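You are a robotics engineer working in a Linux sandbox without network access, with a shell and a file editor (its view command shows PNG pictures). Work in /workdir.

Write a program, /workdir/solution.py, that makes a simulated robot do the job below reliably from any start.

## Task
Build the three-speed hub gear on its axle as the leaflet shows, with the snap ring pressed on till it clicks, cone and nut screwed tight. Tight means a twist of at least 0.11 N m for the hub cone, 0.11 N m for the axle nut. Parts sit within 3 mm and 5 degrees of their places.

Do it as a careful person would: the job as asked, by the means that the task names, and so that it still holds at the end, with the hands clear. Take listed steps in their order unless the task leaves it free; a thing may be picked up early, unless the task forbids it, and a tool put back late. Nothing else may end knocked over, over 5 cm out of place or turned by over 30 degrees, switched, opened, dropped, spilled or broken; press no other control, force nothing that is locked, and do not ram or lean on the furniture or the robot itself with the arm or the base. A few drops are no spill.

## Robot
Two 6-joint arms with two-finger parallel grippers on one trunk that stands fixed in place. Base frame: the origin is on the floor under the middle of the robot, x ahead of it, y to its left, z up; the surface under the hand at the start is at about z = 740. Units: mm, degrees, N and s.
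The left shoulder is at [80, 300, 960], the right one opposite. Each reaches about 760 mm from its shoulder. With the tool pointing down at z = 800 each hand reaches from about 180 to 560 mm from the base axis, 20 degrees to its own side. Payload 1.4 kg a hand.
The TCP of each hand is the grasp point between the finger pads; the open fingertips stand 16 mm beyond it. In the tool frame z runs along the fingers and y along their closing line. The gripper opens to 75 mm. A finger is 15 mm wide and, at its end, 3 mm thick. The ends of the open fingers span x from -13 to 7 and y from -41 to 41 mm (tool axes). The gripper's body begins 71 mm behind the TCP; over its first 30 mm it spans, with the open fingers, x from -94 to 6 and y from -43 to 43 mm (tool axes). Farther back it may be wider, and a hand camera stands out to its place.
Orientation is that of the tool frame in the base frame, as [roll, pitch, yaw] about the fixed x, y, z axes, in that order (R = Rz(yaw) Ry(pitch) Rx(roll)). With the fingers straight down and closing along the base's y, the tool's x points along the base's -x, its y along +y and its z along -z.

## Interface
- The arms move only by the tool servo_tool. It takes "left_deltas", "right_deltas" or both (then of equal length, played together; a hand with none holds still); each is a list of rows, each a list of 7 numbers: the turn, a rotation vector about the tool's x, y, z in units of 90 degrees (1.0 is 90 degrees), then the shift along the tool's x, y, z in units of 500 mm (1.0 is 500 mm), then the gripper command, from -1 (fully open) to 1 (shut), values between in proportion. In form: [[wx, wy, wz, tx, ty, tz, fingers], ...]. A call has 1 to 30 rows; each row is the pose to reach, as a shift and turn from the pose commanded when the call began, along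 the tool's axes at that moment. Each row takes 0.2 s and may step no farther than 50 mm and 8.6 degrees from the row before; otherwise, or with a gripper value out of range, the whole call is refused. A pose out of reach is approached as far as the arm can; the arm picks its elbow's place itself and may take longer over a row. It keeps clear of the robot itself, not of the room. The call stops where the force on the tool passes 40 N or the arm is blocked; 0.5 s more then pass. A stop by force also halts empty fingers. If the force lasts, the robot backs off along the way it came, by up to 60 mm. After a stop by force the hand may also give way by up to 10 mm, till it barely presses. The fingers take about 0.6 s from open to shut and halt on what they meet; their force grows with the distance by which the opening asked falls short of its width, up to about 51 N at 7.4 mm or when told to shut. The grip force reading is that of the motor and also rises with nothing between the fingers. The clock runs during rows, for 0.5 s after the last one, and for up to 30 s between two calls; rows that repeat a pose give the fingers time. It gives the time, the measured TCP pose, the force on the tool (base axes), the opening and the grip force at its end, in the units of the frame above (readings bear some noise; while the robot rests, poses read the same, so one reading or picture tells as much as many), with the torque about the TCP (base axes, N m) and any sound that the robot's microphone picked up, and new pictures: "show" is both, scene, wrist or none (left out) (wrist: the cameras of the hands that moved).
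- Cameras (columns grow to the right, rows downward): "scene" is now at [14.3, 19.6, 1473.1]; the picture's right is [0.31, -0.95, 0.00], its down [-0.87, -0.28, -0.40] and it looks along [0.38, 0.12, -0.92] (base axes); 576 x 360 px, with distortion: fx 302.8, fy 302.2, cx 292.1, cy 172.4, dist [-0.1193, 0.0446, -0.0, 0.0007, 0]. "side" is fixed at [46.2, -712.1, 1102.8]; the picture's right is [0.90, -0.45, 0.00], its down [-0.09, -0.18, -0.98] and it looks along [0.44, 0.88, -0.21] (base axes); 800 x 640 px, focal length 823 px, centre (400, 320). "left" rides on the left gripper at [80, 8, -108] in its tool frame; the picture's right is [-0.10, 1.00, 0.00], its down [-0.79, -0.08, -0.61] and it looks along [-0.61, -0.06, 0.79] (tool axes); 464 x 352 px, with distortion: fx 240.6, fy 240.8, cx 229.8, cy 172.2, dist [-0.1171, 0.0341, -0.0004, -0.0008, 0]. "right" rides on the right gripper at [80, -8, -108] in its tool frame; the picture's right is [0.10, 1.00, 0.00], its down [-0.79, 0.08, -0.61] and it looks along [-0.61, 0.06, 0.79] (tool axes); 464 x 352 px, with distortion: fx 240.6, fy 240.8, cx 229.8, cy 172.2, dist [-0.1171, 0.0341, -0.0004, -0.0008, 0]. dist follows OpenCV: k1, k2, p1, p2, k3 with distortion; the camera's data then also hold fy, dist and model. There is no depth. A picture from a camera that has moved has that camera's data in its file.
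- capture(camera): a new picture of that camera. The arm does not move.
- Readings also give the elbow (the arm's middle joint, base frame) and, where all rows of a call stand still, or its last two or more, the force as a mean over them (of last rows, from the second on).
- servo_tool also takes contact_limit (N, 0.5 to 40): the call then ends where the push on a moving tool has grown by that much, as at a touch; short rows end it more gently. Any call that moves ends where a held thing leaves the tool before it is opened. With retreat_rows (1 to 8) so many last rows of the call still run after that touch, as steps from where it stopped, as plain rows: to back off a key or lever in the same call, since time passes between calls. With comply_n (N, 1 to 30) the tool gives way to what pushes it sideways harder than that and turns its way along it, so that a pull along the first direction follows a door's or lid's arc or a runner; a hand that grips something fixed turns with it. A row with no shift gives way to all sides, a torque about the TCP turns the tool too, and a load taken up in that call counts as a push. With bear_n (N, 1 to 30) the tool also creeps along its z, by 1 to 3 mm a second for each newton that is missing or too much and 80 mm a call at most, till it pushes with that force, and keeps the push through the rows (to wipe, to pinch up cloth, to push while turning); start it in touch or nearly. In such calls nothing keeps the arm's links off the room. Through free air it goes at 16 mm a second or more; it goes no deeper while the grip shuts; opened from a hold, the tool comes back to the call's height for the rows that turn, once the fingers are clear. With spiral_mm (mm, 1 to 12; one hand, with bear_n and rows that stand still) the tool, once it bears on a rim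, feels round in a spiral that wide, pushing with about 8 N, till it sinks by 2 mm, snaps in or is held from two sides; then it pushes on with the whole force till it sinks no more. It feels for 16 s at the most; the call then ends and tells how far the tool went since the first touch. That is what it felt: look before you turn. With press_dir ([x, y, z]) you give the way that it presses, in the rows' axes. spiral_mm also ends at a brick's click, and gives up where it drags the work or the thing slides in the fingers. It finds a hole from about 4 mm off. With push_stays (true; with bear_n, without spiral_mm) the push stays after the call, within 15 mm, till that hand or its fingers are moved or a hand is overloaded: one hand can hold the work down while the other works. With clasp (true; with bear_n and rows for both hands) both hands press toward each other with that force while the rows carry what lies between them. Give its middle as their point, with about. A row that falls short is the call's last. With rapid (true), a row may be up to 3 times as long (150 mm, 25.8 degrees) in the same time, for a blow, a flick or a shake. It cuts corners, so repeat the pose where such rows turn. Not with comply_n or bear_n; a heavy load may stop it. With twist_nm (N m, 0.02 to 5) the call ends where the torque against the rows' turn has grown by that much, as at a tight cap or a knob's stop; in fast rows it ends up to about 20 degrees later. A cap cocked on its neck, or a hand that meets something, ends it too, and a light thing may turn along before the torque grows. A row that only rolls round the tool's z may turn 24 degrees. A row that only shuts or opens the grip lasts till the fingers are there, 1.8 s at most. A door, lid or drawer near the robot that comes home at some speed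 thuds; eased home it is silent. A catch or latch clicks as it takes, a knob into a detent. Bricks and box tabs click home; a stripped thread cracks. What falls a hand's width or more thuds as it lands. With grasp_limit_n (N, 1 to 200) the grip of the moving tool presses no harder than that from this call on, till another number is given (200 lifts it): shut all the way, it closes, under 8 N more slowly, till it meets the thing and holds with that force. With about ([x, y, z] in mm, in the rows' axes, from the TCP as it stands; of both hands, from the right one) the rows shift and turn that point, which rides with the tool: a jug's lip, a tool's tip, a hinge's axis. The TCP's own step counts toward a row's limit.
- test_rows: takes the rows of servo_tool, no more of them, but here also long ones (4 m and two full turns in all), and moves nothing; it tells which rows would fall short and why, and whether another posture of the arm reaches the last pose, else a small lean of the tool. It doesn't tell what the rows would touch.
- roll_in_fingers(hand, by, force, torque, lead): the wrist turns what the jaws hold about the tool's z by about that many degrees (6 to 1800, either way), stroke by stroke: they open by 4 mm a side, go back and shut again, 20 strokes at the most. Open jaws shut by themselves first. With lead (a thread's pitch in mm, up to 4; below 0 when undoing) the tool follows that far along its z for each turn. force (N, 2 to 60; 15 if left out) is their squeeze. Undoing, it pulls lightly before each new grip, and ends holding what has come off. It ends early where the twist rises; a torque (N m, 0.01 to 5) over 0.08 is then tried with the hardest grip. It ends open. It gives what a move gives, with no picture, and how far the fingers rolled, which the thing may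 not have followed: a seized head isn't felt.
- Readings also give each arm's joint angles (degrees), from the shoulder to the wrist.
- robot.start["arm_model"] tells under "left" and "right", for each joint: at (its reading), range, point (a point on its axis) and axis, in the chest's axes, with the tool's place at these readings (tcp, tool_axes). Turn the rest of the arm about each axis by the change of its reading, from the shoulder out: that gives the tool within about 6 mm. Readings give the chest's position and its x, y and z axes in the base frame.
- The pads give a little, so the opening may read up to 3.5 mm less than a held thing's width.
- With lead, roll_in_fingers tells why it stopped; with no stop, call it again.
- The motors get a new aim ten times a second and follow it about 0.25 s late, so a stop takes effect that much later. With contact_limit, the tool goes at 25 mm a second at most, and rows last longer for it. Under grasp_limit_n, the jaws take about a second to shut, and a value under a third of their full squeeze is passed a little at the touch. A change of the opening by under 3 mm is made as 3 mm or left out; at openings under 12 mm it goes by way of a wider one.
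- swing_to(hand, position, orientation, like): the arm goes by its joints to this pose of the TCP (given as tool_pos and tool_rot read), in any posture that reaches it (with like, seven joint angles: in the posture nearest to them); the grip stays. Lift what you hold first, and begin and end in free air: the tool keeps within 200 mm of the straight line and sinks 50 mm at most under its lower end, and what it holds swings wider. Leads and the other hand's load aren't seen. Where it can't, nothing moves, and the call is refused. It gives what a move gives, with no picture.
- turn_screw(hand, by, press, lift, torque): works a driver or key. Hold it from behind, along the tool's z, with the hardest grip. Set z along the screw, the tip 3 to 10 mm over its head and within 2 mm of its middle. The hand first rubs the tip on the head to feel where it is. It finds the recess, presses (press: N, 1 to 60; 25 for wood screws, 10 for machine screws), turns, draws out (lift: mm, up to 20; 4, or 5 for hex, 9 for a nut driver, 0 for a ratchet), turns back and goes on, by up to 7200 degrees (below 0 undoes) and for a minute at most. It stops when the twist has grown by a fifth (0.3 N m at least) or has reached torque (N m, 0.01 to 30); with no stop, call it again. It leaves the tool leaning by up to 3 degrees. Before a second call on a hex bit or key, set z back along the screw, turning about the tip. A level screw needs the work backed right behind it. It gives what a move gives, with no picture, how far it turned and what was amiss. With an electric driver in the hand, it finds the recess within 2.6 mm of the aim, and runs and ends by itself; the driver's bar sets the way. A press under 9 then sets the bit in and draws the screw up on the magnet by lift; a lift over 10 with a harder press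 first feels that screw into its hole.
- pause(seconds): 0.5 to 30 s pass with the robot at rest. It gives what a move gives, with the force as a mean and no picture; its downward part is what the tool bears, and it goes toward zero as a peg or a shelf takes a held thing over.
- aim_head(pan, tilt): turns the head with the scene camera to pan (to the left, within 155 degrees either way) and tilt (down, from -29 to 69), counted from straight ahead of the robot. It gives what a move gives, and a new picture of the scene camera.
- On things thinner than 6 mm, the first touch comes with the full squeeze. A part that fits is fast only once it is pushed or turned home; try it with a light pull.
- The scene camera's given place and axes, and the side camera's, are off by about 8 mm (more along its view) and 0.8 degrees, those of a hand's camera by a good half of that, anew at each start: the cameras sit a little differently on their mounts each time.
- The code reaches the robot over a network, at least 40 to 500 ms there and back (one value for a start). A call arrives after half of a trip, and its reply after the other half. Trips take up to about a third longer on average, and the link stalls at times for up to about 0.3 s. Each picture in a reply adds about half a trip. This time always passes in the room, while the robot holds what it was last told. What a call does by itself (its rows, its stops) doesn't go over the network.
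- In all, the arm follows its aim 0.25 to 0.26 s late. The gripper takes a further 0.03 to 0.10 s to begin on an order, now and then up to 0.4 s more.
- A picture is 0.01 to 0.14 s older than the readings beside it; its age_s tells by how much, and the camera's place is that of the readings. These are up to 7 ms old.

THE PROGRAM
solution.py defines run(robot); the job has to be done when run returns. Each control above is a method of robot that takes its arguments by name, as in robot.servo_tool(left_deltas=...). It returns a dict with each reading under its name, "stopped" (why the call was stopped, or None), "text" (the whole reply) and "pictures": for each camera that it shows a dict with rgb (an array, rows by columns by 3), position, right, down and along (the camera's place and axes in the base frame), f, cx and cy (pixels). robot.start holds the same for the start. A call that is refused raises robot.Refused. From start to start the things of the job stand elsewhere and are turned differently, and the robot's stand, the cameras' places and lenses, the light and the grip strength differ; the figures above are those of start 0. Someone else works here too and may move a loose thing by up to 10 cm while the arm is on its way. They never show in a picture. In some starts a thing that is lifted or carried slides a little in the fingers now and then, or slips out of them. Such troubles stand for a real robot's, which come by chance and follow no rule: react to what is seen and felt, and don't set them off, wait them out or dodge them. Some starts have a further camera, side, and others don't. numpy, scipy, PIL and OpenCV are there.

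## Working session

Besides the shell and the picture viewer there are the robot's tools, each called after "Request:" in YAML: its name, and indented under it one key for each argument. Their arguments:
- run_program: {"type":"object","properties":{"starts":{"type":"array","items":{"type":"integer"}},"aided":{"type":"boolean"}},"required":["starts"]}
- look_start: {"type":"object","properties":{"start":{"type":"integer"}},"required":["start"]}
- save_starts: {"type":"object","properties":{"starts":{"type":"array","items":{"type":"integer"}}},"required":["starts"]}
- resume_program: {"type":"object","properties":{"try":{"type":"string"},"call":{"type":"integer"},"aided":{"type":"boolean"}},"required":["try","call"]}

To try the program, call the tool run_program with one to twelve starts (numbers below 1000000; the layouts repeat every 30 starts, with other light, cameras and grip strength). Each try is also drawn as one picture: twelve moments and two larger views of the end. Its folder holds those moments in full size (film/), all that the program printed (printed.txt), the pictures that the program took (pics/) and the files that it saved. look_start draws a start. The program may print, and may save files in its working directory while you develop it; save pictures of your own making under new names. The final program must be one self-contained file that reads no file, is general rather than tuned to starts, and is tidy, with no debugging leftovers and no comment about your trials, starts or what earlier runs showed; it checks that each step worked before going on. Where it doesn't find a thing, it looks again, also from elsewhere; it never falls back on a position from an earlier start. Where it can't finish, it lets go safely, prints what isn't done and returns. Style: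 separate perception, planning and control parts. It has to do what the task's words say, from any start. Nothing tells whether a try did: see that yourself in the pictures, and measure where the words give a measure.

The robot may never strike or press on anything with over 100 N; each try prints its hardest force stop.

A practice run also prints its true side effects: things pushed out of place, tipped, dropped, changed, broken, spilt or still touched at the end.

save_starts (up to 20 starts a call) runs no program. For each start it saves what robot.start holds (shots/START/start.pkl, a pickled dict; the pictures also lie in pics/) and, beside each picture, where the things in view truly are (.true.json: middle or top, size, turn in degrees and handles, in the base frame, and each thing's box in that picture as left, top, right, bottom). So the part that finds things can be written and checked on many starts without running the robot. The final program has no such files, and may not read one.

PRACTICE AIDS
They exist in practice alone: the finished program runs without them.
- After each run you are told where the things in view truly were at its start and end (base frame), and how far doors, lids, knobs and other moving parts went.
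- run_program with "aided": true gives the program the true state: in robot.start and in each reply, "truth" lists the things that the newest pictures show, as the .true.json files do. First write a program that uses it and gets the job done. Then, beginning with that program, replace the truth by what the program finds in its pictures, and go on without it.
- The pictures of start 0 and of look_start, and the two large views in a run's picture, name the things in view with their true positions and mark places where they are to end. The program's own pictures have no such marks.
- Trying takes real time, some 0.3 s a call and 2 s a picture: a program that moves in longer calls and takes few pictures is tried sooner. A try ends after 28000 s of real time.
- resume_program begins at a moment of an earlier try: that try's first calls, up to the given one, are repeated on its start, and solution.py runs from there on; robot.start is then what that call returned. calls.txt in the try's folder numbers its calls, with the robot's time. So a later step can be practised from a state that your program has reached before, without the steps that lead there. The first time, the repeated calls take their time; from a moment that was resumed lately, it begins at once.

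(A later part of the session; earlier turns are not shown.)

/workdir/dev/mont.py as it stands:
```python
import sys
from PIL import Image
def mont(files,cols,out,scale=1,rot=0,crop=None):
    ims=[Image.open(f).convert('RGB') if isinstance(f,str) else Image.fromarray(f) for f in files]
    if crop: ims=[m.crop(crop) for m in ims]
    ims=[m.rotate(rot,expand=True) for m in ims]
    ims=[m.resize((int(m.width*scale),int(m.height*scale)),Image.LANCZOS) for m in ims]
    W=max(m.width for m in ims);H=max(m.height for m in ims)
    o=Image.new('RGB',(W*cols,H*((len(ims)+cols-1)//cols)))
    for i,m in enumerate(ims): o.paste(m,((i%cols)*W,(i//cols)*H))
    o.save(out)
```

```bash
cd /workdir && cat src/47_finding.py src/48_survey.py src/49_gauging.py
```

```text
# ---------------------------------------------------------------------------
# Perception: finding things on the bench
# ---------------------------------------------------------------------------

def enclosing(points):
    """Middle, length, width and heading of the least rectangle round points on the bench."""
    middle, (length, width), yaw = cv2.minAreaRect(points[:, :2].astype(np.float32))
    return (np.r_[middle, TABLE], length, width, yaw) if length > width else (np.r_[middle, TABLE], width, length, yaw + 90)


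def sight(view, shape, pose, doubt, others=()):
    """Fits a large shape to one view whose camera may be off by doubt millimetres at the shape."""
    distance = norm(pose[:3, 3] - view.pose[:3, 3])
    if doubt > 2:
        pose = slid(view, pose, match(view, shape, pose, doubt * view.focal[0] / distance, others)[0])
    view.slack = 0.01
    reaches = (6, 5, 4, 3, 2, 2) if doubt > 2 else (3, 2, 2)
    return fit(shape, pose, spread(doubt, doubt / 4), [view], others, reaches)


def is_steel_blue(contrast):
    return (contrast[..., 1] > 0.13) & (contrast[..., 1] > contrast[..., 0] + 0.03) & (contrast[..., 2] < -0.15)


def is_wood(contrast):
    return (contrast[..., 0] > 0.25) & (contrast[..., 1] < 0.05)


def find_fixture(views):
    """The view and the fit that show best the fixture on which most views agree."""
    found = []
    for view in views:
        for pixels in blobs(is_steel_blue(view.contrast) & view.clear, 300):
            middle, length, width, yaw = enclosing(view.on_level(pixels[::5], TABLE + 7))
            if 70 < length < 145 and 45 < width < 115:
                guesses = [upright(middle, yaw + turn) for turn in range(0, 180, 10)]
                guess = max(guesses, key=lambda pose: match(view, FIXTURE, pose, 12, step=3)[1])
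                found.append((view, sight(view, FIXTURE, guess, 12)))
    merits = np.array([max(0, one.score - 0.6) * one.samples for _, one in found])
    if not merits.any():
        raise Setback("the axle was not found")
    places = np.array([one.pose[:2, 3] for _, one in found])
    agreed = (np.linalg.norm(places[:, None] - places, axis=2) < 60) @ merits
    return found[np.argmax(merits * (agreed > 0.6 * agreed.max()))]


class Grid:
    """Cells that cover the bench within the arms' reach."""

    STEP = 4.0
    CELLS = np.stack(np.meshgrid(np.arange(60, 860, STEP), np.arange(-760, 760, STEP), indexing="ij"), -1)

    @classmethod
    def votes(cls, views, masks, z):
        """For each cell at the level z, how many views have it in their mask, and how many see it at all."""
        coarse = cv2.resize(cls.CELLS, None, fx=0.2, fy=0.2, interpolation=cv2.INTER_AREA)
        points = np.c_[coarse.reshape(-1, 2), np.full(coarse.size // 2, z)]
        counts = np.zeros((*cls.CELLS.shape[:2], 2))
        for view, mask in zip(views, masks):
            seen = apply(inv(view.pose), points)
            pixels = np.where(seen[:, 2:] > 0.45 * np.linalg.norm(seen, axis=1)[:, None], view.pixels(seen), -1e4)
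            pixels = cv2.resize(pixels.reshape(coarse.shape), cls.CELLS.shape[1::-1])
            both = np.dstack([mask & view.clear, view.clear]).astype(np.float32)
            counts += sample(both, pixels) * view.inside(pixels)[..., None]
        return counts[..., 0], counts[..., 1]

    @classmethod
    def points(cls, pixels):
        return cls.CELLS[pixels[:, 1], pixels[:, 0]]


def find_tray(views, shape):
    """The pose of the wooden tray that holds this job's flat parts."""
    wood, seen = Grid.votes(views, [is_wood(view.contrast) for view in views], TABLE + 10)
    best, pose = 0.0, None
    for cells in blobs(cv2.morphologyEx(np.uint8(wood > 0.5 * seen + 0.3), cv2.MORPH_OPEN, np.ones((5, 5))), 1200):
        middle, length, width, yaw = enclosing(Grid.points(cells))
        if length < 330 and width < 260:
            near = sorted(views, key=lambda view: -len(view.edges(TRAY, upright(middle, yaw + 90))[0]))[:4]
            for guess in upright(middle, yaw + 90), upright(middle, yaw - 90):
                for one in (sight(view, shape, guess, 15) for view in near):
                    if one.score * one.samples > best and one.score > 0.3:
                        best, pose = one.score * one.samples, upright((*one.pose[:2, 3], TABLE), yaw_of(one.pose))
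    if pose is None:
        raise Setback("the tray was not found")
    return pose


def calibrate_on(calibration, views, landmark, shape, doubts, least):
    """Adds the sightings of a landmark to the calibration, view by view."""
    left = list(views)
    for doubt in doubts:
        for view in list(left):
            place = calibration.places[landmark]
            if len(view.update().edges(shape, place)[0]) > 120:
                found = sight(view, shape, place, doubt)
                if found.score > least and found.samples > 100:
                    calibration.add(view, landmark, found)
                    calibration.solve(2, settled=doubt < 10)
                    left.remove(view)
    for view in views:
        view.update()


def calibrate(bodies, views):
    """Finds the fixture and the tray, and with them the arms' errors."""
    calibration, tray = Calibration(bodies), loaded_tray()
    first, found = find_fixture(views)
    calibration.add(first, FIXTURE, found)
    calibration.solve(settled=False)
    calibrate_on(calibration, [view for view in views if view is not first], FIXTURE, FIXTURE, (40, 25), 0.62)
    calibration.places[TRAY] = find_tray([view.update() for view in views], tray)
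    calibrate_on(calibration, views, TRAY, tray, (12,), 0.45)
    for landmark, shape, least in (FIXTURE, FIXTURE, 0.6), (TRAY, tray, 0.45):
        calibration.sightings = [one for one in calibration.sightings if one.landmark is not landmark]
        calibrate_on(calibration, views, landmark, shape, (5,), least)
    return calibration


class Part:
    def __init__(self, kind, pose):
        self.kind, self.pose = kind, pose

    @property
    def middle(self):
        return apply(self.pose, UP * self.kind.height / 2)

    @property
    def body(self):
        return self.kind.shape, self.pose

    @property
    def lying(self):
        return tilt_of(self.pose) > 45


def resting_poses(kind, foot):
    """The ways in which a part may rest on a spot."""
    poses = [upright(foot, yaw) for yaw in np.arange(0, kind.period or 1, 22.5 if kind.radius < 15 else 20)]
    if kind in LYING:
        lying = frame(UP * LYING[kind], rot((90, 0, 0))) @ frame(-UP * kind.height / 2)
        poses += [upright(foot, yaw) @ lying for yaw in np.arange(0, 180, 22.5)]
    return poses


def colour_match(colour, contrast):
    """How well (0 to 1) the mean tints of a patch suit a colour."""
    red, blue, light = contrast
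    margins = {BRASS: [-0.22 - blue], BLUE: [blue - red - 0.2],
               DARK: [-0.3 - light, 0.24 - blue + red, blue + 0.2], SILVER: [light + 0.45, 0.24 - blue + red, blue + 0.15]}
    return float(np.clip(0.65 + 4 * min(margins[colour]), 0.1, 1))


class Backdrop:
    """A view in which the bench, the bare tray and the fixture's plate count as background."""

    def __init__(self, view, fixture, tray, known):
        self.view = view
        self.foreign = np.clip(2.2 * stands_out(view.contrast) - 0.8, 0, 1)
        self.free = view.clear & ~silhouette(view, [*known, (FIXTURE_FITTINGS, fixture), (TRAY_FITTINGS, tray)], 3)
        for base, scale in ((TRAY, tray), (0.25, 0.5, 9)), ((FIXTURE_PLATE, fixture), (0.3, 0.3, 1.2)):
            cover = silhouette(view, [base], 1) & self.free
            if cover.sum() > 100:
                usual = np.median(view.contrast[cover], axis=0)
                unlike = np.clip(2 * np.linalg.norm((view.contrast - usual) / scale, axis=2) - 1, 0, 1)
                self.foreign = np.where(cover, np.minimum(unlike, self.foreign), self.foreign)
                self.free &= ~cover | (cv2.erode(np.uint8(cover), np.ones((5, 5))) > 0) | (view.contrast[..., 2] < -0.8)

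    def shows(self, point):
        pixel = self.view.project(point)[0]
        return (self.view.inside(pixel, 8) and sample(np.uint8(self.free) * 255, pixel + ngon(4, 6)[None]).mean() > 110
                and not PEDESTAL.hides(point[None], self.view.pose[:3, 3], 5)[0])

    def likeness(self, kind, pose):
        """How well (0 to 1) a part explains the patch that it covers."""
        left, top = np.maximum(self.view.project(pose[:3, 3])[0].astype(int) - 110, 0)
        window = np.s_[top:top + 220, left:left + 220]
        inside = np.float32(silhouette(self.view, [(kind.shape, pose)])[window])
        near = (cv2.dilate(inside, np.ones((7, 7))) > 0) & self.free[window]
        if (inside * near).sum() < max(4, 0.5 * inside.sum()):
            return 0.0
        seen, expected = self.foreign[window][near], cv2.GaussianBlur(inside, (0, 0), 0.7)[near]
        missing = np.maximum(expected - seen, 0).sum() * (0.25 if kind.colour == SILVER else 1)
        shared = np.minimum(seen, expected)
        overlap = shared.sum() / (seen.sum() + missing + 1e-6)
        tint = shared ** 3 @ self.view.contrast[window][near] / ((shared ** 3).sum() + 1e-6)
        return overlap ** 2 * colour_match(kind.colour, tint)

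    def patches(self):
        """The small foreign patches: their middle pixels, their widths as angles, and their tints."""
        for pixels in blobs((self.foreign > 0.6) & self.free, 7):
            ground = self.view.on_level(pixels, TABLE)
            ahead = ground.mean(0) - self.view.pose[:3, 3]
            depth, width = np.ptp(ground @ rot(UP * heading(ahead)), axis=0)[:2]
            if width < 90 and depth < 150 and norm(ahead) < 640:
                yield pixels.mean(0), width / norm(ahead), self.view.contrast[pixels[:, 1], pixels[:, 0]].mean(0)


def support(spot, fixture, tray):
    """The height of what a part on the spot would stand on."""
    for shape, pose, height in (TRAY, tray, 16), (TRAY, tray, 10), (FIXTURE_PLATE, fixture, 7.25):
        point = np.r_[apply(inv(pose), spot)[:2], height - 0.5]
        if shape.hides(point[None], point + 100 * UP + 1e-3, 0)[0]:
            return TABLE + height
    return TABLE


def spots(kind, patches, fixture, tray):
    """Where patches of a kind's size and colour lie on the bench."""
    seeds = []
    for view, (pixel, angle, tint) in patches:
        level = support(view.on_level(pixel, TABLE + 9 + kind.shows_at)[0], fixture, tray)
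        spot = view.on_level(pixel, level + kind.shows_at)[0]
        distance = norm(spot - view.pose[:3, 3])
        if -5 - 0.3 * kind.radius < angle * distance / 2 - kind.radius < 6 and colour_match(kind.colour, tint) > 0.25:
            seeds.append([*spot[:2], level, 1 / distance])
    seeds = np.reshape(seeds, (-1, 4))
    while len(seeds):
        close = np.linalg.norm(seeds[:, None, :2] - seeds[:, :2], axis=2) < 9 + 0.4 * kind.radius
        members = close[np.argmax(close @ seeds[:, 3])]
        yield np.median(seeds[members, :3], axis=0)
        seeds = seeds[~members]


def identify(kind, spot, backdrops):
    """How well a part of the kind, resting near the spot, suits the nearest views, and that part."""
    backdrops = sorted(backdrops, key=lambda one: norm(one.view.pose[:3, 3] - spot))
    near = list(itertools.islice((one for one in backdrops if one.shows(spot + kind.shows_at * UP)), 4))
    if not near:
        return 0.0, None
    poses = resting_poses(kind, spot)
    spans = [(6 + 0.2 * kind.radius) * one.view.focal[0] / norm(one.view.pose[:3, 3] - spot) for one in near]
    shifts = [[match(one.view, kind.shape, pose, span, step=1) for one, span in zip(near, spans)] for pose in poses]
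    best = np.argmax([sum(merit for _, merit in one) for one in shifts])
    scores, places = [], []
    for one, (shift, _) in zip(near, shifts[best]):
        one.view.slack, start = 0.01, slid(one.view, poses[best], shift)
        found = fit(kind.shape, start, spread((2, 2, 0.1), (0.1, 0.1, 8), start), [one.view], reaches=(2, 2))
        scores.append(one.likeness(kind, found.pose) * found.score)
        places.append(found.pose[:3, 3])
    pose = frame(np.average(places, 0, np.square(scores) + 1e-9), poses[best][:3, :3])
    return sum(sorted(scores)[-3:]) / (min(3, len(scores)) + 0.3), Part(kind, pose)


def within_reach(point):
    return min(norm(point[:2] - (60, side)) for side in (300, -300)) < 720 and abs(point[1]) < 680


def find_parts(views, wanted, fixture, tray, known):
    """The likeliest parts of the wanted kinds, each with its score."""
    backdrops = [Backdrop(view, fixture, tray, known) for view in views]
    patches = [(one.view, patch) for one in backdrops for patch in one.patches()]
    guesses = [identify(kind, spot, backdrops) for kind in wanted
               for spot in spots(kind, patches, fixture, tray) if within_reach(spot)]
    chosen = []
    for score, part in sorted(guesses, key=lambda guess: -guess[0]):
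        if (score > 0.08 and sum(other.kind is part.kind for _, other in chosen) < wanted[part.kind] and
                all(norm((part.middle - other.middle)[:2]) > 0.7 * (part.kind.radius + other.kind.radius) for _, other in chosen)):
            chosen.append((score, part))
    return chosen, guesses


def find_clutter(views, known):
    """Points on the outside of whatever else stands on the bench, and the cells that lie well within the bare bench."""
    foreign = [(stands_out(view.contrast) > 0.5) & ~silhouette(view, known, 5) for view in views]
    votes, seen = Grid.votes(views, foreign, TABLE)
    bench = cv2.morphologyEx(np.uint8(seen - votes > 0.7 * seen + 0.4), cv2.MORPH_OPEN, np.ones((7, 7)))
    standing = cv2.fillConvexPoly(np.zeros_like(bench), cv2.convexHull(cv2.findNonZero(bench)), 1)
    standing = cv2.erode(standing, np.ones((7, 7)), borderValue=0) & np.uint8(votes > 0.9)
    points = []
    for z in np.arange(TABLE + 4, TABLE + 260, 10):
        votes, seen = Grid.votes(views, foreign, z) if z < TABLE + 160 else (votes, seen)
        above = cv2.morphologyEx(standing & np.uint8(seen - votes < 0.6 + 0.1 * seen), cv2.MORPH_OPEN, np.ones((2, 2)))
        outside = (standing > cv2.erode(above, np.ones((3, 3)))) & (z > TABLE + 4)
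        points.append(np.c_[Grid.CELLS[outside], np.full(outside.sum(), z)])
        standing = above
    return np.concatenate(points), Grid.CELLS[::7, ::7][cv2.erode(bench, np.ones((21, 21)))[::7, ::7] > 0]


class Bench:
    """What is known of the things on the bench."""

    def __init__(self, calibration):
        self.calibration = calibration
        self.fixture, self.tray = calibration.places[FIXTURE], calibration.places[TRAY]
        self.on_tray = [Part(kind, self.tray @ pose) for kind, pose in ON_TRAY]
        self.loose, self.built = [], []
        self.clutter, self.bare = np.zeros((0, 3)), np.zeros((0, 2))

    @property
    def axle(self):
        return self.fixture[:3, 3]

    @property
    def stack(self):
        return [(FIXTURE, self.fixture)] + [part.body for part in self.built]

    def bodies(self, without=()):
        parts = self.on_tray + self.loose + self.built
        return [(FIXTURE, self.fixture), (TRAY, self.tray)] + [part.body for part in parts if part not in without]

    def take_stock(self, views):
        """Finds the loose parts that are not yet built in, and the clutter."""
        wanted = collections.Counter(LOOSE) - collections.Counter(part.kind for part in self.built)
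        known = [part.body for part in self.on_tray + self.built]
        self.loose = [part for _, part in find_parts(views, wanted, self.fixture, self.tray, known)[0]]
        self.clutter, self.bare = find_clutter(views, self.bodies())


# ---------------------------------------------------------------------------
# Perception: gauging parts at the axle with both hands' cameras
# ---------------------------------------------------------------------------

def in_fingers(hold, kind):
    """Covariance of a held part's pose: it may slide and swing between the pads, but hardly across them."""
    narrow = kind.radius < 8
    return spread((2, 0.2 if narrow else 0.6, 2), (0.5, 2, 0.5) if narrow else 2, hold, apply(inv(hold), FINGERTIP[0]))


def joined(bodies, origin):
    """One shape, in the frame origin, of upright bodies."""
    return functools.reduce(lambda shape, body: shape.join(body[0], inv(origin) @ body[1]), bodies, Shape(1.5))


class Gauge:
    """What a view by the working hand and one by the watching hand show of the stack on the axle."""

    def __init__(self, bench, views, focus, free=()):
        """The free parts of the stack are measured anew; the hands' errors are taken about the focus."""
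        self.views, self.hand = views, views[0].own
        self.errors = {hand.body: Freedom(frame(focus), spread(1.5, 0.35)) for hand in (views[0].own, views[0].other)}
        fixed = [(FIXTURE, bench.fixture)] + [part.body for part in bench.built if part not in free]
        self.riders = {None: Rider(joined(fixed, bench.fixture), bench.fixture)}
        for part in free:
            self.riders[part] = Rider(*part.body, Freedom(part.pose, spread(0.7, (1, 1, 4))))

    @property
    def tool(self):
        return self.errors[self.hand.body].motion @ self.hand.body.tool(self.hand.posture)

    def add_held(self, part, hold, doubt):
        """Takes in the part in the working hand, which may be off by doubt along the line of its own camera's sight."""
        at = self.tool @ hold
        if doubt:
            adjust(self.views, self.errors, [*self.riders.values(), Rider(Shape().solid(np.concatenate(part.kind.shape.hulls)), at)])
            at, others = self.tool @ hold, [(rider.shape, rider.pose) for rider in self.riders.values()]
            sight_line = at[:3, 3] - self.views[0].pose[:3, 3]
            shifts = np.outer(np.arange(-doubt, doubt + 0.1, 0.7), sight_line / norm(sight_line))
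            at = shifted(at, max(shifts, key=lambda shift: match(self.views[1], part.kind.shape, shifted(at, shift), 0, others)[1]
                                 - 0.01 * norm(shift)))
        error = self.errors[self.hand.body]
        start = inv(error.motion) @ at
        self.riders[part] = Rider(part.kind.shape, start, error, Freedom(start, in_fingers(inv(self.tool) @ at, part.kind)))

    def solve(self):
        adjust(self.views, self.errors, list(self.riders.values()))
        for part, rider in self.riders.items():
            if part is not None:
                others = [(other.shape, other.pose) for other in self.riders.values() if other is not rider]
                part.pose = by_marks(part.kind, rider.pose, self.views, others)[0] if part.kind.marks else rider.pose
        return self
```

```bash
cd /workdir && cat src/50_planning.py src/60_arm.py
```

```text
# ---------------------------------------------------------------------------
# Planning: grasps, clear ways and places to watch from
# ---------------------------------------------------------------------------

Grip = collections.namedtuple("Grip", "width tip pitch force")
Grip.__doc__ = "Width between the pads, height of the fingertips on the part, the pitch that suits best, and the squeeze."
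GRIPS = {CAGE: Grip(47.2, 10, 47, 30), PIN: Grip(5, 19, 44, 20), PINION: Grip(14.8, 2.5, 36, 20),
         PLATE: Grip(44, 0, 36, 25), CLUTCH: Grip(16, 7, 28, 25), GEAR_RING: Grip(56, 24, 32, 40),
         SPRING: Grip(14, 6, 28, 10), PAWL: Grip(12, 8, 44, 20), BALL_RING: Grip(58, 8, 28, 35),
         DRIVER: Grip(35.2, 17, 28, 30), SPROCKET: Grip(58, 0, 20, 25), SNAP_RING: Grip(43.6, 0.5, 20, 25),
         RACE: Grip(23.6, 0, 24, 15), CONE: Grip(22.5, 4, 20, 25), NUT: Grip(16.6, 2.5, 20, 25)}
AXLE_TOP = 146.7
HOVER = 45.0


def grasp(kind, foot, azimuth, pitch):
    """The tool pose at which the fingertips pinch a part that stands on foot."""
    R = leaning(foot, azimuth, pitch)[:3, :3]
    share = np.clip(0.5 + pitch / 60, 0.1, 0.9)
    tips = FINGERTIP @ R.T
    pinch = np.r_[(share * tips[0] + (1 - share) * tips[1])[:2], tips[:, 2].min() - GRIPS[kind].tip]
    return frame(foot - pinch, R)


def grasp_azimuths(part):
    """The azimuths from which the fingers close squarely on a standing part."""
    step, phase = {PAWL: (180, 90), NUT: (60, 0), SPROCKET: (180 / 13, 7)}.get(part.kind, (12, 0))
    return yaw_of(part.pose) + phase + np.arange(0, 359.9, step)


@functools.lru_cache(maxsize=None)
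def hand_planes(opening):
    """The bounding planes of the hand's bodies, those of all but the fingers with an allowance."""
    solids = [planes + (0, 0, 0, -3 * (corners[:, 2].min() < -100)) for planes, corners in hand_shape(opening).solids]
    return np.concatenate(solids), np.cumsum([0] + [len(planes) for planes in solids[:-1]])


class Room:
    """The free space round one hand."""

    def __init__(self, bodies, points=()):
        self.points = np.concatenate([apply(pose, shape.cloud) for shape, pose in bodies] + list(points))
        self.tree = cKDTree(self.points)

    def clearance(self, tool, opening, load=None):
        """About how far (up to 30 mm) the hand, and the load that it holds, keep from everything."""
        planes, starts = hand_planes(round(opening))
        near = self.points[self.tree.query_ball_point(apply(tool, (0, 0, -95)), 165)]
        gap = min(30, apply(tool, np.concatenate(hand_shape(round(opening)).hulls[6:]))[:, 2].min() - TABLE - 3)
        if len(near):
            near = apply(inv(tool), near)
            near = near[(np.abs(near[:, 1]) < 92) & (near[:, 2] < 47)]
            gap = np.maximum.reduceat(near @ planes[:, :3].T + planes[:, 3], starts, axis=1).min(initial=gap)
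        if load is not None:
            gap = min(gap, self.tree.query(apply(tool, load), distance_upper_bound=30)[0].min())
        return gap


def arm_cloud(arm, joints=None):
    """Points on the hand and the forearm, grown a little."""
    frames = arm.chain.frames((arm.posture.joints if joints is None else joints) + arm.body.errors[:6])
    links = [a + np.outer(np.linspace(0, 1, 8), b - a) for a, b in zip(frames[1:4, :3, 3], frames[2:5, :3, 3])]
    around = np.r_[np.eye(3), -np.eye(3)] * 45
    return np.r_[apply(frames[6], hand_shape(round(arm.opening / 25) * 25).cloud), (np.concatenate(links)[:, None] + around).reshape(-1, 3)]


Way = collections.namedtuple("Way", "arm pick place")


class Planner:
    """Chooses how to take a part and how to bring it to its place."""

    def __init__(self, bench, arms):
        self.bench, self.arms = bench, arms

    def room(self, without=(), other=None):
        return Room([(PEDESTAL, np.eye(4))] + self.bench.bodies(without),
                    [self.bench.clutter] + ([] if other is None else [arm_cloud(other)]))

    @staticmethod
    def reaches(arm, tool, margin=4):
        joints = arm.body.joints(tool)
        return arm.chain.margin(joints) > margin and joints[2] > 2.5 * margin + 5

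    def descends(self, arm, room, tool, opening, rise, gap=1.5):
        """Whether the hand can come straight down to the pose from so high above it."""
        return (all(self.reaches(arm, raised(tool, height)) for height in (0, rise)) and
                all(room.clearance(raised(tool, height), opening) > gap + 0.04 * height
                    for height in (0, 8, 18, 30, rise)))

    @staticmethod
    def askew(arm, tool):
        """By how many degrees the hand points away from straight out."""
        return wrap(azimuth_of(tool) - heading(tool[:3, 3] - arm.chain.base))

    def picks(self, part, pitches):
        """All grasps on a standing part that an arm reaches, the handiest first."""
        found = []
        for arm, azimuth, pitch in itertools.product(self.arms, grasp_azimuths(part), pitches):
            tool = grasp(part.kind, part.pose[:3, 3], azimuth, pitch)
            if self.reaches(arm, tool):
                far = max(0, norm((self.bench.axle - arm.chain.base)[:2]) - 480)
                found.append((abs(pitch - pitches[0]) + 0.12 * abs(self.askew(arm, tool)) + 0.04 * far, arm, tool))
        return [one[1:] for one in sorted(found, key=lambda one: one[0])]

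    def placing(self, arm, room, kind, hold, seat, period, rise, askew=60):
        """The handiest tool pose that sets a held part on a seat; it may be turned there by steps of period."""
        tools = [seat @ upright((0, 0, 0), yaw) @ inv(hold) for yaw in np.arange(0, 359.9, period or 10)]
        for tool in sorted(tools, key=lambda tool: abs(self.askew(arm, tool))):
            if abs(self.askew(arm, tool)) < askew and self.descends(arm, room, tool, GRIPS[kind].width + 7, rise):
                return tool
        return None

    def way(self, part, seat, period, rise, pitches):
        """One grasp that takes the part from where it stands to a seat."""
        room = self.room([part])
        for arm, tool in self.picks(part, pitches):
            if self.descends(arm, room, tool, wide_for(part.kind), HOVER):
                place = self.placing(arm, room, part.kind, inv(tool) @ part.pose, seat, period, rise)
                if place is not None:
                    return Way(arm, tool, place)
        return None

    def vantage(self, arm, joints):
        """The swivel (in joint readings) to a place beside a hovering hand, from where its camera gains depth."""
        room = self.room(other=arm.other)
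        step = np.eye(6)[0] * np.degrees(10 / norm((arm.body.tool_at(joints)[:3, 3] - arm.chain.base)[:2]))

        def free(side):
            steps = (joints + side * k * step for k in range(1, 10))
            return len(list(itertools.takewhile(lambda q: room.clearance(arm.body.tool_at(q), 60) > 8, steps)))

        near = np.sign(arm.aim[0] - joints[0])
        side = max((near, -near), key=free)
        return side * free(side) * step

    def lifted(self, arm, joints):
        """Joint readings for a pose high above this one, drawn in as far as need be."""
        tool = arm.body.tool_at(joints)
        inward = -direction(heading(tool[:3, 3] - arm.chain.base))
        for back, steeper in sorted(itertools.product(range(-120, 241, 30), range(-30, 31, 10)), key=lambda x: abs(x[0]) + 3 * abs(x[1])):
            high = shifted(turned(tool, np.cross(UP, inward) * steeper, tool[:3, 3]), inward * back + UP * max(0, TABLE + 225 - tool[2, 3]))
            if self.reaches(arm, high):
                return arm.body.joints(high)
        return joints

    def route(self, arm, goal, load=None):
        """Joint readings through which the arm swings to the goal clear of everything."""
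        room, start = self.room([arm.load], arm.other), arm.aim

        def gap(joints):
            return room.clearance(arm.body.tool_at(joints), arm.opening, load)

        def clear(a, b):
            n = math.ceil(np.abs(b - a).max() / 1.5) + 1
            return all(gap(q) > min(20, *(free + 0.5 * np.abs(q - end).max() for end, free in ends))
                       for q in np.linspace(a, b, n + 1)[1:-1])

        ends = [(start, gap(start) - 3), (goal, gap(goal) - 3)]
        up, over = self.lifted(arm, start), self.lifted(arm, goal)
        back = [np.r_[q[0], arm.rest[1:]] for q in (start, goal)]
        for vias in [], [up], [over], [up, over], [up, *back, over], [*back, over], [up, *back], back:
            stops = [start, *vias, goal]
            if all(clear(a, b) for a, b in zip(stops, stops[1:])):
                return stops[1:]
        raise Setback(f"the {arm.side} arm has no clear way")

    def lookout(self, arm, tools, opening, points):
        """Joint readings from which the idle arm sees the points well while the other hand works at the tool poses."""
        busy = [arm_cloud(arm.other, arm.other.body.joints(tool)) for tool in tools]
        room, target, options = Room([(PEDESTAL, np.eye(4))] + self.bench.bodies(), [self.bench.clutter] + busy), np.mean(points, 0), []
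        ahead, working = heading(target - arm.chain.base), azimuth_of(tools[-1])
        for distance, swing, aside, down in itertools.product((190, 210, 230, 255, 285, 330, 420), range(-60, 61, 15), (-30, 0, 30), (22, 32)):
            across = abs(math.sin(math.radians(ahead + swing - working)))
            tool = leaning(target, ahead + swing + aside, 52.3 - down + (8 if aside else 20))
            eye = target - distance * (direction(ahead + swing) * math.cos(math.radians(down)) - UP * math.sin(math.radians(down)))
            options.append((min(across, 0.9) / (distance + 60) * (1 + abs(aside) / 200 + down / 400), shifted(tool, eye - (tool @ arm.body.mount)[:3, 3])))
        for _, tool in sorted(options, key=lambda option: -option[0]):
            if self.reaches(arm, tool) and room.clearance(tool, 0) > 20:
                eye = (tool @ arm.body.mount)[:3, 3]
                if not hand_shape(0, False).hides(apply(inv(tool), points), apply(inv(tool), eye), 3).any():
                    return arm.body.joints(tool)
        raise Setback("there is no place to watch from")


def wide_for(kind):
    """The opening with which the fingers come down round a part."""
    return min(Arm.WIDE, GRIPS[kind].width + 16)


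# ---------------------------------------------------------------------------
# Control: one arm
# ---------------------------------------------------------------------------

class Setback(Exception):
    """A step did not go as planned; it may be tried again."""


def camera_pose(picture):
    axes = np.array([picture["right"], picture["down"], picture["along"]], float).T
    return frame(picture["position"], Rotation.from_matrix(axes).as_matrix())


class Arm:
    """Moves one hand to true poses, making up for the friction and the softness of its joints."""

    LOST_MOTION = np.array([0.03, 0.26, 0.02, 0.58, 0.45, 0.5]) + BACKLASH
    STIFFNESS = np.radians([250, 250, 300, 10, 10, 10])
    WIDE = 75.0

    def __init__(self, robot, side):
        self.robot, self.side = robot, side
        self.sign = 1 if side == "left" else -1
        self.chain = Chain(robot.start["arm_model"][side], np.array(robot.start["chest position"]))
        self.reply = robot.start
        self.commanded = self.reading
        self.body = Body(self.chain, inv(self.reading) @ camera_pose(robot.start["pictures"][side]))
        self.aim, self.lead, self.trim = self.chain.joints(self.reading), np.zeros(6), np.zeros(6)
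        self.play = np.zeros(6)
        self.asked_opening = self.WIDE
        self.other = self.load = None
        self.rest = self.outlook(-20, 300, 975, 0)

    @property
    def reading(self):
        R = Rotation.from_euler("xyz", self.reply[self.side + "_tool_rot"], degrees=True).as_matrix()
        return frame(self.reply[self.side + "_tool_pos"], R)

    @property
    def posture(self):
        return Posture(self.chain.joints(self.reading), self.play)

    @property
    def tool(self):
        return self.body.tool(self.posture)

    @property
    def opening(self):
        return self.reply[self.side + "_opening"]

    @property
    def stance(self):
        return Stance(self.body, self.posture, self.opening)

    def outlook(self, inward, reach, height, pitch, twisted=0):
        """Joint readings for a pose given by its bearing toward the other arm and its distance from the shoulder."""
        position = np.r_[self.chain.base[:2] + direction(-self.sign * inward)[:2] * reach, height]
        return self.chain.joints(leaning(position, -self.sign * (inward + twisted), pitch))

    def _take(self, reply):
        before = self.posture.joints
        self.reply = self.other.reply = reply
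        self.play = np.clip(self.play + (self.posture.joints - before) / BACKLASH, -1, 1)
        return reply

    def look(self):
        self._take(self.robot.pause(seconds=0.5))
        picture = self.robot.capture(camera=self.side)["pictures"][self.side]
        return HandView(picture, self.stance, self.other.stance)

    def reset(self, joints):
        """Swings to the joint readings through free air, which also makes the commanded pose known."""
        goal = self.chain.tool(joints)
        angles = Rotation.from_matrix(goal[:3, :3]).as_euler("xyz", degrees=True)
        self._take(self.robot.swing_to(hand=self.side, position=goal[:3, 3].tolist(), orientation=angles.tolist()))
        self.commanded, self.aim, self.lead, self.trim = goal, joints, np.zeros(6), np.zeros(6)

    def _send(self, commands, **options):
        """Plays joint commands as rows."""
        poses = [self.commanded]
        for goal in map(self.chain.tool, commands):
            step = untwist(inv(poses[-1]) @ goal)
            n, start = math.ceil(max(norm(step[:3]) / 45, norm(step[3:]) / 8, 1)), poses[-1]
            poses += [between(start, goal, (k + 1) / n) for k in range(n)]
        fingers = 1 - 2 * self.asked_opening / self.WIDE
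        for first in range(1, len(poses), 30):
            chunk = poses[first:first + 30]
            steps = [untwist(inv(self.commanded) @ pose) for pose in chunk]
            rows = [[*(step[3:] / 90).tolist(), *(step[:3] / 500).tolist(), fingers] for step in steps]
            reply = self._take(self.robot.servo_tool(**{self.side + "_deltas": rows}, show="none", **options))
            self.commanded = chunk[-1]
            if reply["stopped"]:
                self.commanded = self.reading
                self.aim, self.lead, self.trim = self.chain.joints(self.reading), np.zeros(6), np.zeros(6)
                raise Setback(f"the {self.side} arm stopped: {reply['stopped']}")
            if any(key.startswith(self.side + " hand") for key in reply):
                self.reset(self.chain.joints(self.reading))
                raise Setback(f"the {self.side} arm fell short")

    def follow(self, path, push=0.0, **options):
        """Runs through joint readings, one a row, and pushes down with so many newtons on the way."""
        commands, run = [], np.zeros(6)
        for joints, force in zip(path, np.broadcast_to(push, len(path))):
            step = joints + self.trim - self.aim
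            self.lead = np.clip(self.lead + 8 * step, -self.LOST_MOTION, self.LOST_MOTION)
            self.aim, run = joints + self.trim, np.where(step * run < 0, step, run + step)
            commands.append(self.aim + self.lead + self.chain.torques(joints, -force * UP) / self.STIFFNESS)
        self._send(commands, **options)
        self.play = np.where(np.abs(run) > 0.8, np.sign(run), self.play)

    def swing(self, *stops):
        """Moves by the joints through the stops, easing in and out."""
        stops = np.array([self.aim - self.trim, *stops])
        self.trim = self.trim * (self.load is not None) * (0, 0, 0, 1, 0, 0)
        way = np.r_[0, np.cumsum(np.abs(np.diff(stops, axis=0)).max(1) + 1e-6)]
        parts = eased(math.ceil(way[-1] / 5) + 2) * way[-1]
        self.follow(np.array([np.interp(parts, way, joint) for joint in stops.T]).T)

    @property
    def goal(self):
        """The true pose that the tool was last sent to."""
        return self.body.tool_at(self.aim - self.trim)

    def trace(self, poses, push=0.0, **options):
        """Runs through true tool poses, one a row."""
        self.follow([self.body.joints(pose) for pose in poses], push, **options)

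    def glide(self, goal, speed=60.0, **options):
        """Moves the tool along a straight line, at so many millimetres a second."""
        start = self.goal
        step = untwist(inv(start) @ goal)
        n = math.ceil(max(norm(step[:3]) / (0.2 * speed), norm(step[3:]) / 4)) + 1
        self.trace([between(start, goal, part) for part in eased(n)], **options)

    def learn(self, share=0.7):
        """Takes a share of what the joints fall short of their aim in free air into the trim."""
        change = share * (self.aim - self.trim - self.body.joints(self.tool))
        self.trim = np.clip(self.trim + change, -4, 4)

    def settle(self, goal, within=1.0, tries=2, speed=60.0):
        """Glides to a pose in free air and trims the joints till the readings agree."""
        self.glide(goal, speed)
        for _ in range(tries):
            if norm(apply(self.tool, FINGERTIP[0]) - apply(goal, FINGERTIP[0])) < within:
                break
            self.learn()
            self.trace([goal] * 2)

    def grip(self, opening, **options):
        self.asked_opening = float(np.clip(opening, 0, self.WIDE))
        self._send([self.chain.joints(self.commanded)] * 3, **options)


def eased(n):
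    parts = np.arange(1, n + 1) / n
    return parts - 0.7 * np.sin(2 * np.pi * parts) / (2 * np.pi)
```

```bash
cd /workdir && cat src/70_handling.py dev/devkit.py dev/x1.py dev/sn.py dev/dv.py
```

```text
# ---------------------------------------------------------------------------
# Control: taking parts and setting them down
# ---------------------------------------------------------------------------

SWEEP = [(240, 945, -10, [(-45, 0), (-10, 0), (25, -10), (60, -25)]),
         (370, 940, -3, [(68, -25), (42, -10), (15, 25), (-12, 0), (-40, 0)]),
         (470, 930, 15, [(-25, 0), (0, -10), (20, 25), (44, -10)])]


class Hands:
    """Both arms, with what they know of the bench."""

    def __init__(self, robot):
        self.arms = [Arm(robot, "left"), Arm(robot, "right")]
        self.arms[0].other, self.arms[1].other = self.arms[::-1]
        self.bench = self.planner = None

    def sweep(self):
        views = []
        for arm in self.arms:
            for reach, height, pitch, bearings in SWEEP:
                for inward, twisted in bearings:
                    arm.swing(arm.outlook(inward, reach, height, pitch, twisted))
                    views.append(arm.look())
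            arm.swing(arm.rest)
        return views

    def get_acquainted(self):
        for arm in self.arms:
            arm.reset(arm.rest)
        views = self.sweep()
        for arm in self.arms:
            arm.body.find_mount([view.picture for view in views if view.own.body is arm.body][::2], Arm.WIDE)
        self.bench = Bench(calibrate([arm.body for arm in self.arms], [view.update() for view in views]))
        self.planner = Planner(self.bench, self.arms)
        self.bench.take_stock(views)

    def travel(self, arm, joints):
        load = None if arm.load is None else apply(arm.hold, np.concatenate(arm.load.kind.shape.hulls))
        arm.swing(*self.planner.route(arm, joints, load))

    def retire(self, arm):
        if np.abs(arm.aim - arm.rest).max() > 3:
            self.travel(arm, arm.rest)

    def locate(self, part, views, doubt):
        """Fits a part at rest to views of one hand; the hand may be off by some millimetres in height too."""
        kind, pose, others = part.kind, part.pose, self.bench.bodies([part])
        if part in self.bench.on_tray:
            self.register_on_tray(views, part)
        if doubt > 3:
            spans = [doubt * view.focal[0] / norm(pose[:3, 3] - view.pose[:3, 3]) for view in views]
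            pose = np.mean([slid(view, pose, match(view, kind.shape, pose, span, others)[0]) for view, span in zip(views, spans)], 0)
        for view in views:
            view.slack = 0.4
        found = fit(kind.shape, pose, spread((doubt, doubt, 1.5), (0.4, 0.4, 8), pose), views, others, (5, 4, 3, 2, 2))
        part.pose = by_marks(kind, found.pose, views[:2], others)[0] if kind.marks else found.pose
        note("locate", part, views, found.score)
        return found.score

    def register_on_tray(self, views, part):
        """Corrects the views by the tray; the last one keeps its place, and the tray moves to suit it."""
        shape, tray = joined([(TRAY, self.bench.tray)] + [one.body for one in self.bench.on_tray], self.bench.tray), self.bench.tray
        seen = [sight(view.update(), shape, tray, 3).pose for view in views]
        for view, pose in zip(views, seen):
            view.pose = seen[-1] @ inv(pose) @ view.pose

    def take(self, arm, part, tool):
        """Closes in on a part by sight, grips it and lifts it."""
        grip, azimuth, pitch = GRIPS[part.kind], azimuth_of(tool), pitch_of(tool)
        turn = azimuth - yaw_of(part.pose)
        self.retire(arm.other)
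        hover = arm.body.joints(raised(tool, HOVER))
        aside = self.planner.vantage(arm, hover)
        self.travel(arm, hover + aside)
        arm.grip(wide_for(part.kind))
        arm.swing(hover + 0.85 * aside)
        views = [arm.look()]
        arm.swing(hover)
        for heights, doubt in ((HOVER, 16), 10), ((0,), 2):
            views.append(arm.look())
            self.locate(part, views, doubt)
            if part.kind in (PAWL, NUT, SPROCKET):
                azimuth = yaw_of(part.pose) + turn
            for height in heights:
                arm.settle(raised(grasp(part.kind, part.pose[:3, 3], azimuth, pitch), height), 1.0 + height / 8)
        arm.hold = inv(arm.tool) @ part.pose
        arm.grip(0, grasp_limit_n=grip.force)
        arm.load = part
        arm.hold[1, 3] = 0
        note("gripped", arm.opening, grip.width)
        arm.glide(raised(arm.goal, HOVER))
        arm.learn()
        view = arm.look()
        view.slack = 0.3
        at = arm.tool @ arm.hold
        found = fit(part.kind.shape, at, in_fingers(arm.hold, part.kind), [view])
        note("held", part, [view], found.score, found.pose, untwist(inv(at) @ found.pose))
        arm.hold = inv(arm.tool) @ found.pose

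    def gauge(self, arm, free=(), doubt=0):
        """Measures the held part and the free parts of the stack; gives the hold with the hand's own error in it."""
        part, views = arm.load, [arm.look(), arm.other.look()]
        gauge = Gauge(self.bench, views, apply(arm.tool, FINGERTIP[0]), free)
        if part is not None:
            gauge.add_held(part, arm.hold, doubt)
        gauge.solve()
        for one, rider in gauge.riders.items():
            if one is not None:
                note("gauge", one, views, rider.score, one.pose, *([gauge.errors[arm.body].x, gauge.errors[arm.other.body].x] if one is part else []))
        if part is not None:
            arm.hold = inv(gauge.tool) @ part.pose
            return inv(arm.tool) @ part.pose


def pitch_of(tool):
    return np.degrees(np.arctan2(tool[:3, 2] @ direction(azimuth_of(tool)), -tool[2, 2]))


import pickle,sys,os,time,copyreg,traceback
np.set_printoptions(precision=2,suppress=True,linewidth=200)
NAMED={k:v for k,v in globals().items() if isinstance(v,(Kind,Shape))}
NAMED.update({k+'.shape':v.shape for k,v in list(NAMED.items()) if isinstance(v,Kind)})
NAME_OF={id(v):k for k,v in NAMED.items()}
class Dev: calls=0;robot=None;hands=None;shots=[];n=0;t0=time.time()
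class Counted:
    def __init__(s,r):s.r=r;s.start=r.start;s.Refused=r.Refused
    def __getattr__(s,k):
        def f(**kw):
            Dev.calls+=1;o=getattr(s.r,k)(**kw)
            for key in o:
                if any(w in key for w in('sound','heard','microphone')):print('  SOUND',Dev.calls,key,o[key],file=LOGF)
            return o
        return f
class P(pickle.Pickler):
    def persistent_id(s,o):
        if isinstance(o,Counted):return 'robot'
        if isinstance(o,type) and globals().get(o.__name__) is o:return 'class '+o.__name__
        return NAME_OF.get(id(o))
    def reducer_override(s,o):
        if isinstance(o,View):return(object.__new__,(type(o),),{k:v for k,v in o.__dict__.items() if k not in('image','slopes','contrast','clear')})
        if isinstance(o,Shape):return(object.__new__,(Shape,),{k:v for k,v in o.__dict__.items() if k not in('cloud','hulls')})
        return NotImplemented
class U(pickle.Unpickler):
    def persistent_load(s,k):return Dev.robot if k=='robot' else globals()[k[6:]] if k.startswith('class ') else NAMED[k]
def dump(o,f):
    with open(f,'wb') as h:P(h,4).dump(o)
def undump(f):return U(open(f,'rb')).load()
def checkpoint(name):
    dump((Dev.calls,Dev.hands),f'cp_{name}.pkl');print('checkpoint',name,'call',Dev.calls,'t',round(time.time()-Dev.t0),file=LOGF,flush=True)
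LOGF=sys.stdout
def note(tag,*a):
    if a and isinstance(a[0],Part):
        part,views,score=a[:3];pose=a[3] if len(a)>3 else part.pose;b=Dev.hands.bench;Dev.n+=1
        dump((tag,part.kind,pose,views,[x for x in b.bodies([part])]),f'n{Dev.n:03d}.pkl')
        rel=untwist(pose)-np.r_[b.axle,0,0,0]
        print(f'[{Dev.n} c{Dev.calls}]',tag,part.kind.name,round(score,2),rel[:3].round(2),'tilt',pose[:2,2].round(3)*57.3,'yaw',round(yaw_of(pose),1),*a[4:],file=LOGF,flush=True)
    else:print(f'   c{Dev.calls}',tag,*[round(x,2) if isinstance(x,float) else x for x in a],file=LOGF,flush=True)
def begin(robot,resume=None):
    global LOGF
    LOGF=open('log.txt','w');Dev.robot=Counted(robot)
    if resume:
        Dev.calls,Dev.hands=undump(resume)
    else:Dev.hands=Hands(Dev.robot)
    return Dev.hands
def run(robot):
    h=begin(robot);h.get_acquainted();checkpoint('seen');b=h.bench
    for a in h.arms:note('errors',a.body.errors.reshape(4,6)[1:3].ravel())
    part=[p for p in b.loose if p.kind is CAGE][0];seat=upright(b.axle+UP*41.4)
    way=h.planner.way(part,seat,0,112,[47,45,49]);arm=way.arm
    h.take(arm,part,way.pick);b.loose.remove(part)
    seat=upright(seat[:3,3],yaw_of(way.place@arm.hold))
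    h.travel(arm,arm.body.joints(raised(seat,125)@inv(arm.hold)))
    arm.other.grip(0)
    q=h.planner.lookout(arm.other,[raised(way.place,z) for z in(125,60,0)],55,np.array([b.axle+UP*z for z in(50,100,160)]))
    h.travel(arm.other,q)
    for z in(112,33,0):
        hold=h.gauge(arm);arm.settle(raised(seat,z)@inv(hold),.7,2 if z>30 else 0,30)
    h.gauge(arm)
    arm.grip(58);arm.load=None;arm.trim*=0;b.built.append(part);arm.glide(raised(arm.tool,70));checkpoint('cage')
    cage=part;arm.grip(20)
    part=b.on_tray[0];k=min(range(3),key=lambda k:abs(wrap(yaw_of(cage.pose)+120*k-150)));seat=upright(apply(cage.pose,np.r_[PIN_HOLES[k],5]))
    way=h.planner.way(part,seat,0,45,[44]);note('prior',part.pose[:3,3]-b.axle)
    h.take(arm,part,way.pick);b.on_tray.remove(part);checkpoint("pintaken")
    tool=grasp(PIN,seat[:3,3],yaw_of(cage.pose)+120*k-180,44);seat=upright(seat[:3,3],yaw_of(tool@arm.hold))
    h.travel(arm,arm.body.joints(raised(seat,111)@inv(arm.hold)));arm.glide(raised(seat,45)@inv(arm.hold))
    q=h.planner.lookout(arm.other,[raised(tool,z) for z in(45,0)],5,np.array([b.axle+UP*z for z in(30,60,100)]))
    h.travel(arm.other,q)
    for z in(28,18,18):
        hold=h.gauge(arm,cage);seat[:2,3]=apply(cage.pose,np.r_[PIN_HOLES[k],5])[:2];note('seat',seat[:3,3]-b.axle,'hold',arm.hold[:3,3]);arm.settle(raised(seat,z)@inv(hold),.7,1,20)
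    h.gauge(arm,cage);checkpoint('pinover')
# show notes: sn.py rundir n n n ... [s=scale] [w=size] [c=cols] [raw]
from dv import *
o=dict(s='3',w='400',c='4');A=[a for a in sys.argv[2:] if a.isdigit()];o.update(a.split('=') for a in sys.argv[2:] if '=' in a)
ims=[];d=sys.argv[1] if '/' in sys.argv[1] else '../runs/'+sys.argv[1]
for n in map(int,A):
    tag,kind,pose,views,bodies=undump(f'{d}/n{n:03d}.pkl');c=apply(pose,UP*kind.height/2)
    for v in views[-2:] if 'last' not in sys.argv else views[-1:]:
        near=[b for b in bodies if norm((b[1][:3,3]-c)[:2])<45]
        m=draw(v,[] if 'raw' in sys.argv else [(kind.shape,pose)]+near,float(o['s']),c,(int(o['w']),)*2);cv2.putText(m,str(n),(3,14),0,.5,(255,255,0));ims.append(m)
mont(ims,int(o['c']),'../pics/a.png')
from lib import *
import pickle,glob,sys,json
from mont import mont
from scipy.spatial import cKDTree
np.set_printoptions(precision=2,suppress=True,linewidth=200)
def campose(p):
    u,_,v=np.linalg.svd(np.array([p['right'],p['down'],p['along']],float).T);return frame(p['position'],u@v)
def toolpose(r,s): return frame(r[s+'_tool_pos'],Rotation.from_euler('xyz',r[s+'_tool_rot'],degrees=True).as_matrix())
def draw(view,items,scale=3,about=None,size=(300,300),flip=True,gamma=.75):
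    m=cv2.resize((255*(view.rgb/255.)**gamma).astype(np.uint8),None,fx=scale,fy=scale,interpolation=cv2.INTER_CUBIC)
    C=[(255,0,0),(255,0,255),(0,0,255),(0,160,255)]
    for i,(s,T) in enumerate(items):
        uv=view.edges(s,T,[o for j,o in enumerate(items) if j!=i])[1]
        for u in uv:cv2.circle(m,tuple((((u+.5)*scale-.5)*16).astype(int)),10,C[i%4],-1,cv2.LINE_AA,4)
    if about is not None:m=cv2.getRectSubPix(m,size,tuple(np.clip(view.project(about)[0],0,[463,351])*scale))
    return m[::-1,::-1].copy() if flip else m
class Frozen:
    def __init__(s):s.c=[];s.i=None
    def __enter__(s):
        s.old=Shape._samples
        def f(sh,L,m):
            if s.i is None:s.c.append(s.old(sh,L,m));return s.c[-1]
            s.i+=1;return s.c[s.i-1]
        Shape._samples=f;return s
    def __exit__(s,*a):Shape._samples=s.old
def dimfit(build,D,obs,cov,fixed=(),iters=5,reach=2,dsig=1.5,quiet=False):
    """obs: list of [views,pose]"""
    D=dict(D);keys=[k for k in D if k not in fixed];obs=[list(o) for o in obs];ns=lambda d:type('d',(),d)
    for it in range(iters):
        with Frozen() as F:
            sh=build(ns(D));alt=[]
            for k in keys:F.i=0;alt.append(build(ns({**D,k:D[k]+.02})))
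        A=np.eye(len(keys))/dsig**2;b=np.zeros(len(keys));rs=[];sc=[]
        for o in obs:
            for v in o[0]:v.slack=.01
            f=fit(sh,o[1],cov,o[0],(),(reach+1,reach));T=o[1]=f.pose;sc.append(f.score);R=[]
            for v in o[0]:
                P,uv,n,w=v.edges(sh,T)
                if len(P)==0:continue
                off,g=v.seek(uv,n,reach);eye=(inv(T)@v.pose)[:3,3];allp=sh.edges(eye)[0]
                idx=cKDTree(allp).query(P)[1]
                K=np.array([((v.project(apply(T,a.edges(eye)[0][idx]))-uv)*n).sum(1)/.02 for a in alt]).T
                R.append(np.c_[-off,w*g/(1+(off/(reach/2.5))**2)**2,v.gradients(T,P,n),K])
            if not R:continue
            R=np.concatenate(R);r,w,J,K=R[:,0],R[:,1],R[:,2:8],R[:,8:]
            Hi=np.linalg.inv(J.T@(J*w[:,None])+np.linalg.inv(cov));B=K.T@(J*w[:,None])
            A+=K.T@(K*w[:,None])-B@Hi@B.T;b+=K.T@(w*r)-B@Hi@(J.T@(w*r));rs.append(np.sqrt((w*r*r).sum()/(w.sum()+1e-9)))
        for k,x in zip(keys,-np.linalg.solve(A,b)):D[k]+=x
    if not quiet:print('rms',np.mean(rs).round(2),'score',np.mean(sc).round(2),'dict('+','.join(f'{k}={v:.2f}' for k,v in D.items())+')')
    return D,obs,build(ns(D))
def offline(f):
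    st,L=pickle.load(open(f,'rb'));B={}
    for s in('left','right'):
        B[s]=Body(Chain(st['arm_model'][s],np.array(st['chest position'])),inv(toolpose(st,s))@campose(st['pictures'][s]));m=B[s].mount
        sc=B[s].find_mount([l[4] for l in L if l[1]==s and l[0]=='sweep'][:12:2],75);B[s].mscore=sc
    def mk():
        V=[]
        for tag,s,po,r,pic in L:
            o='left' if s=='right' else 'right'
            v=HandView(pic,Stance(B[s],Posture(*po),r[s+'_opening']),Stance(B[o],Posture(B[o].chain.joints(toolpose(r,o)),np.zeros(6)),r[o+'_opening']));v.tag=tag;V.append(v)
        return V
    return st,B,mk
def truth(n):
    T={}
    for f in glob.glob(f'/workdir/shots/{n}/pics/*.true.json'):
        for t in json.load(open(f))['things']:T[t['name'],tuple(t['centre'])]=t
    return list(T.values())
```

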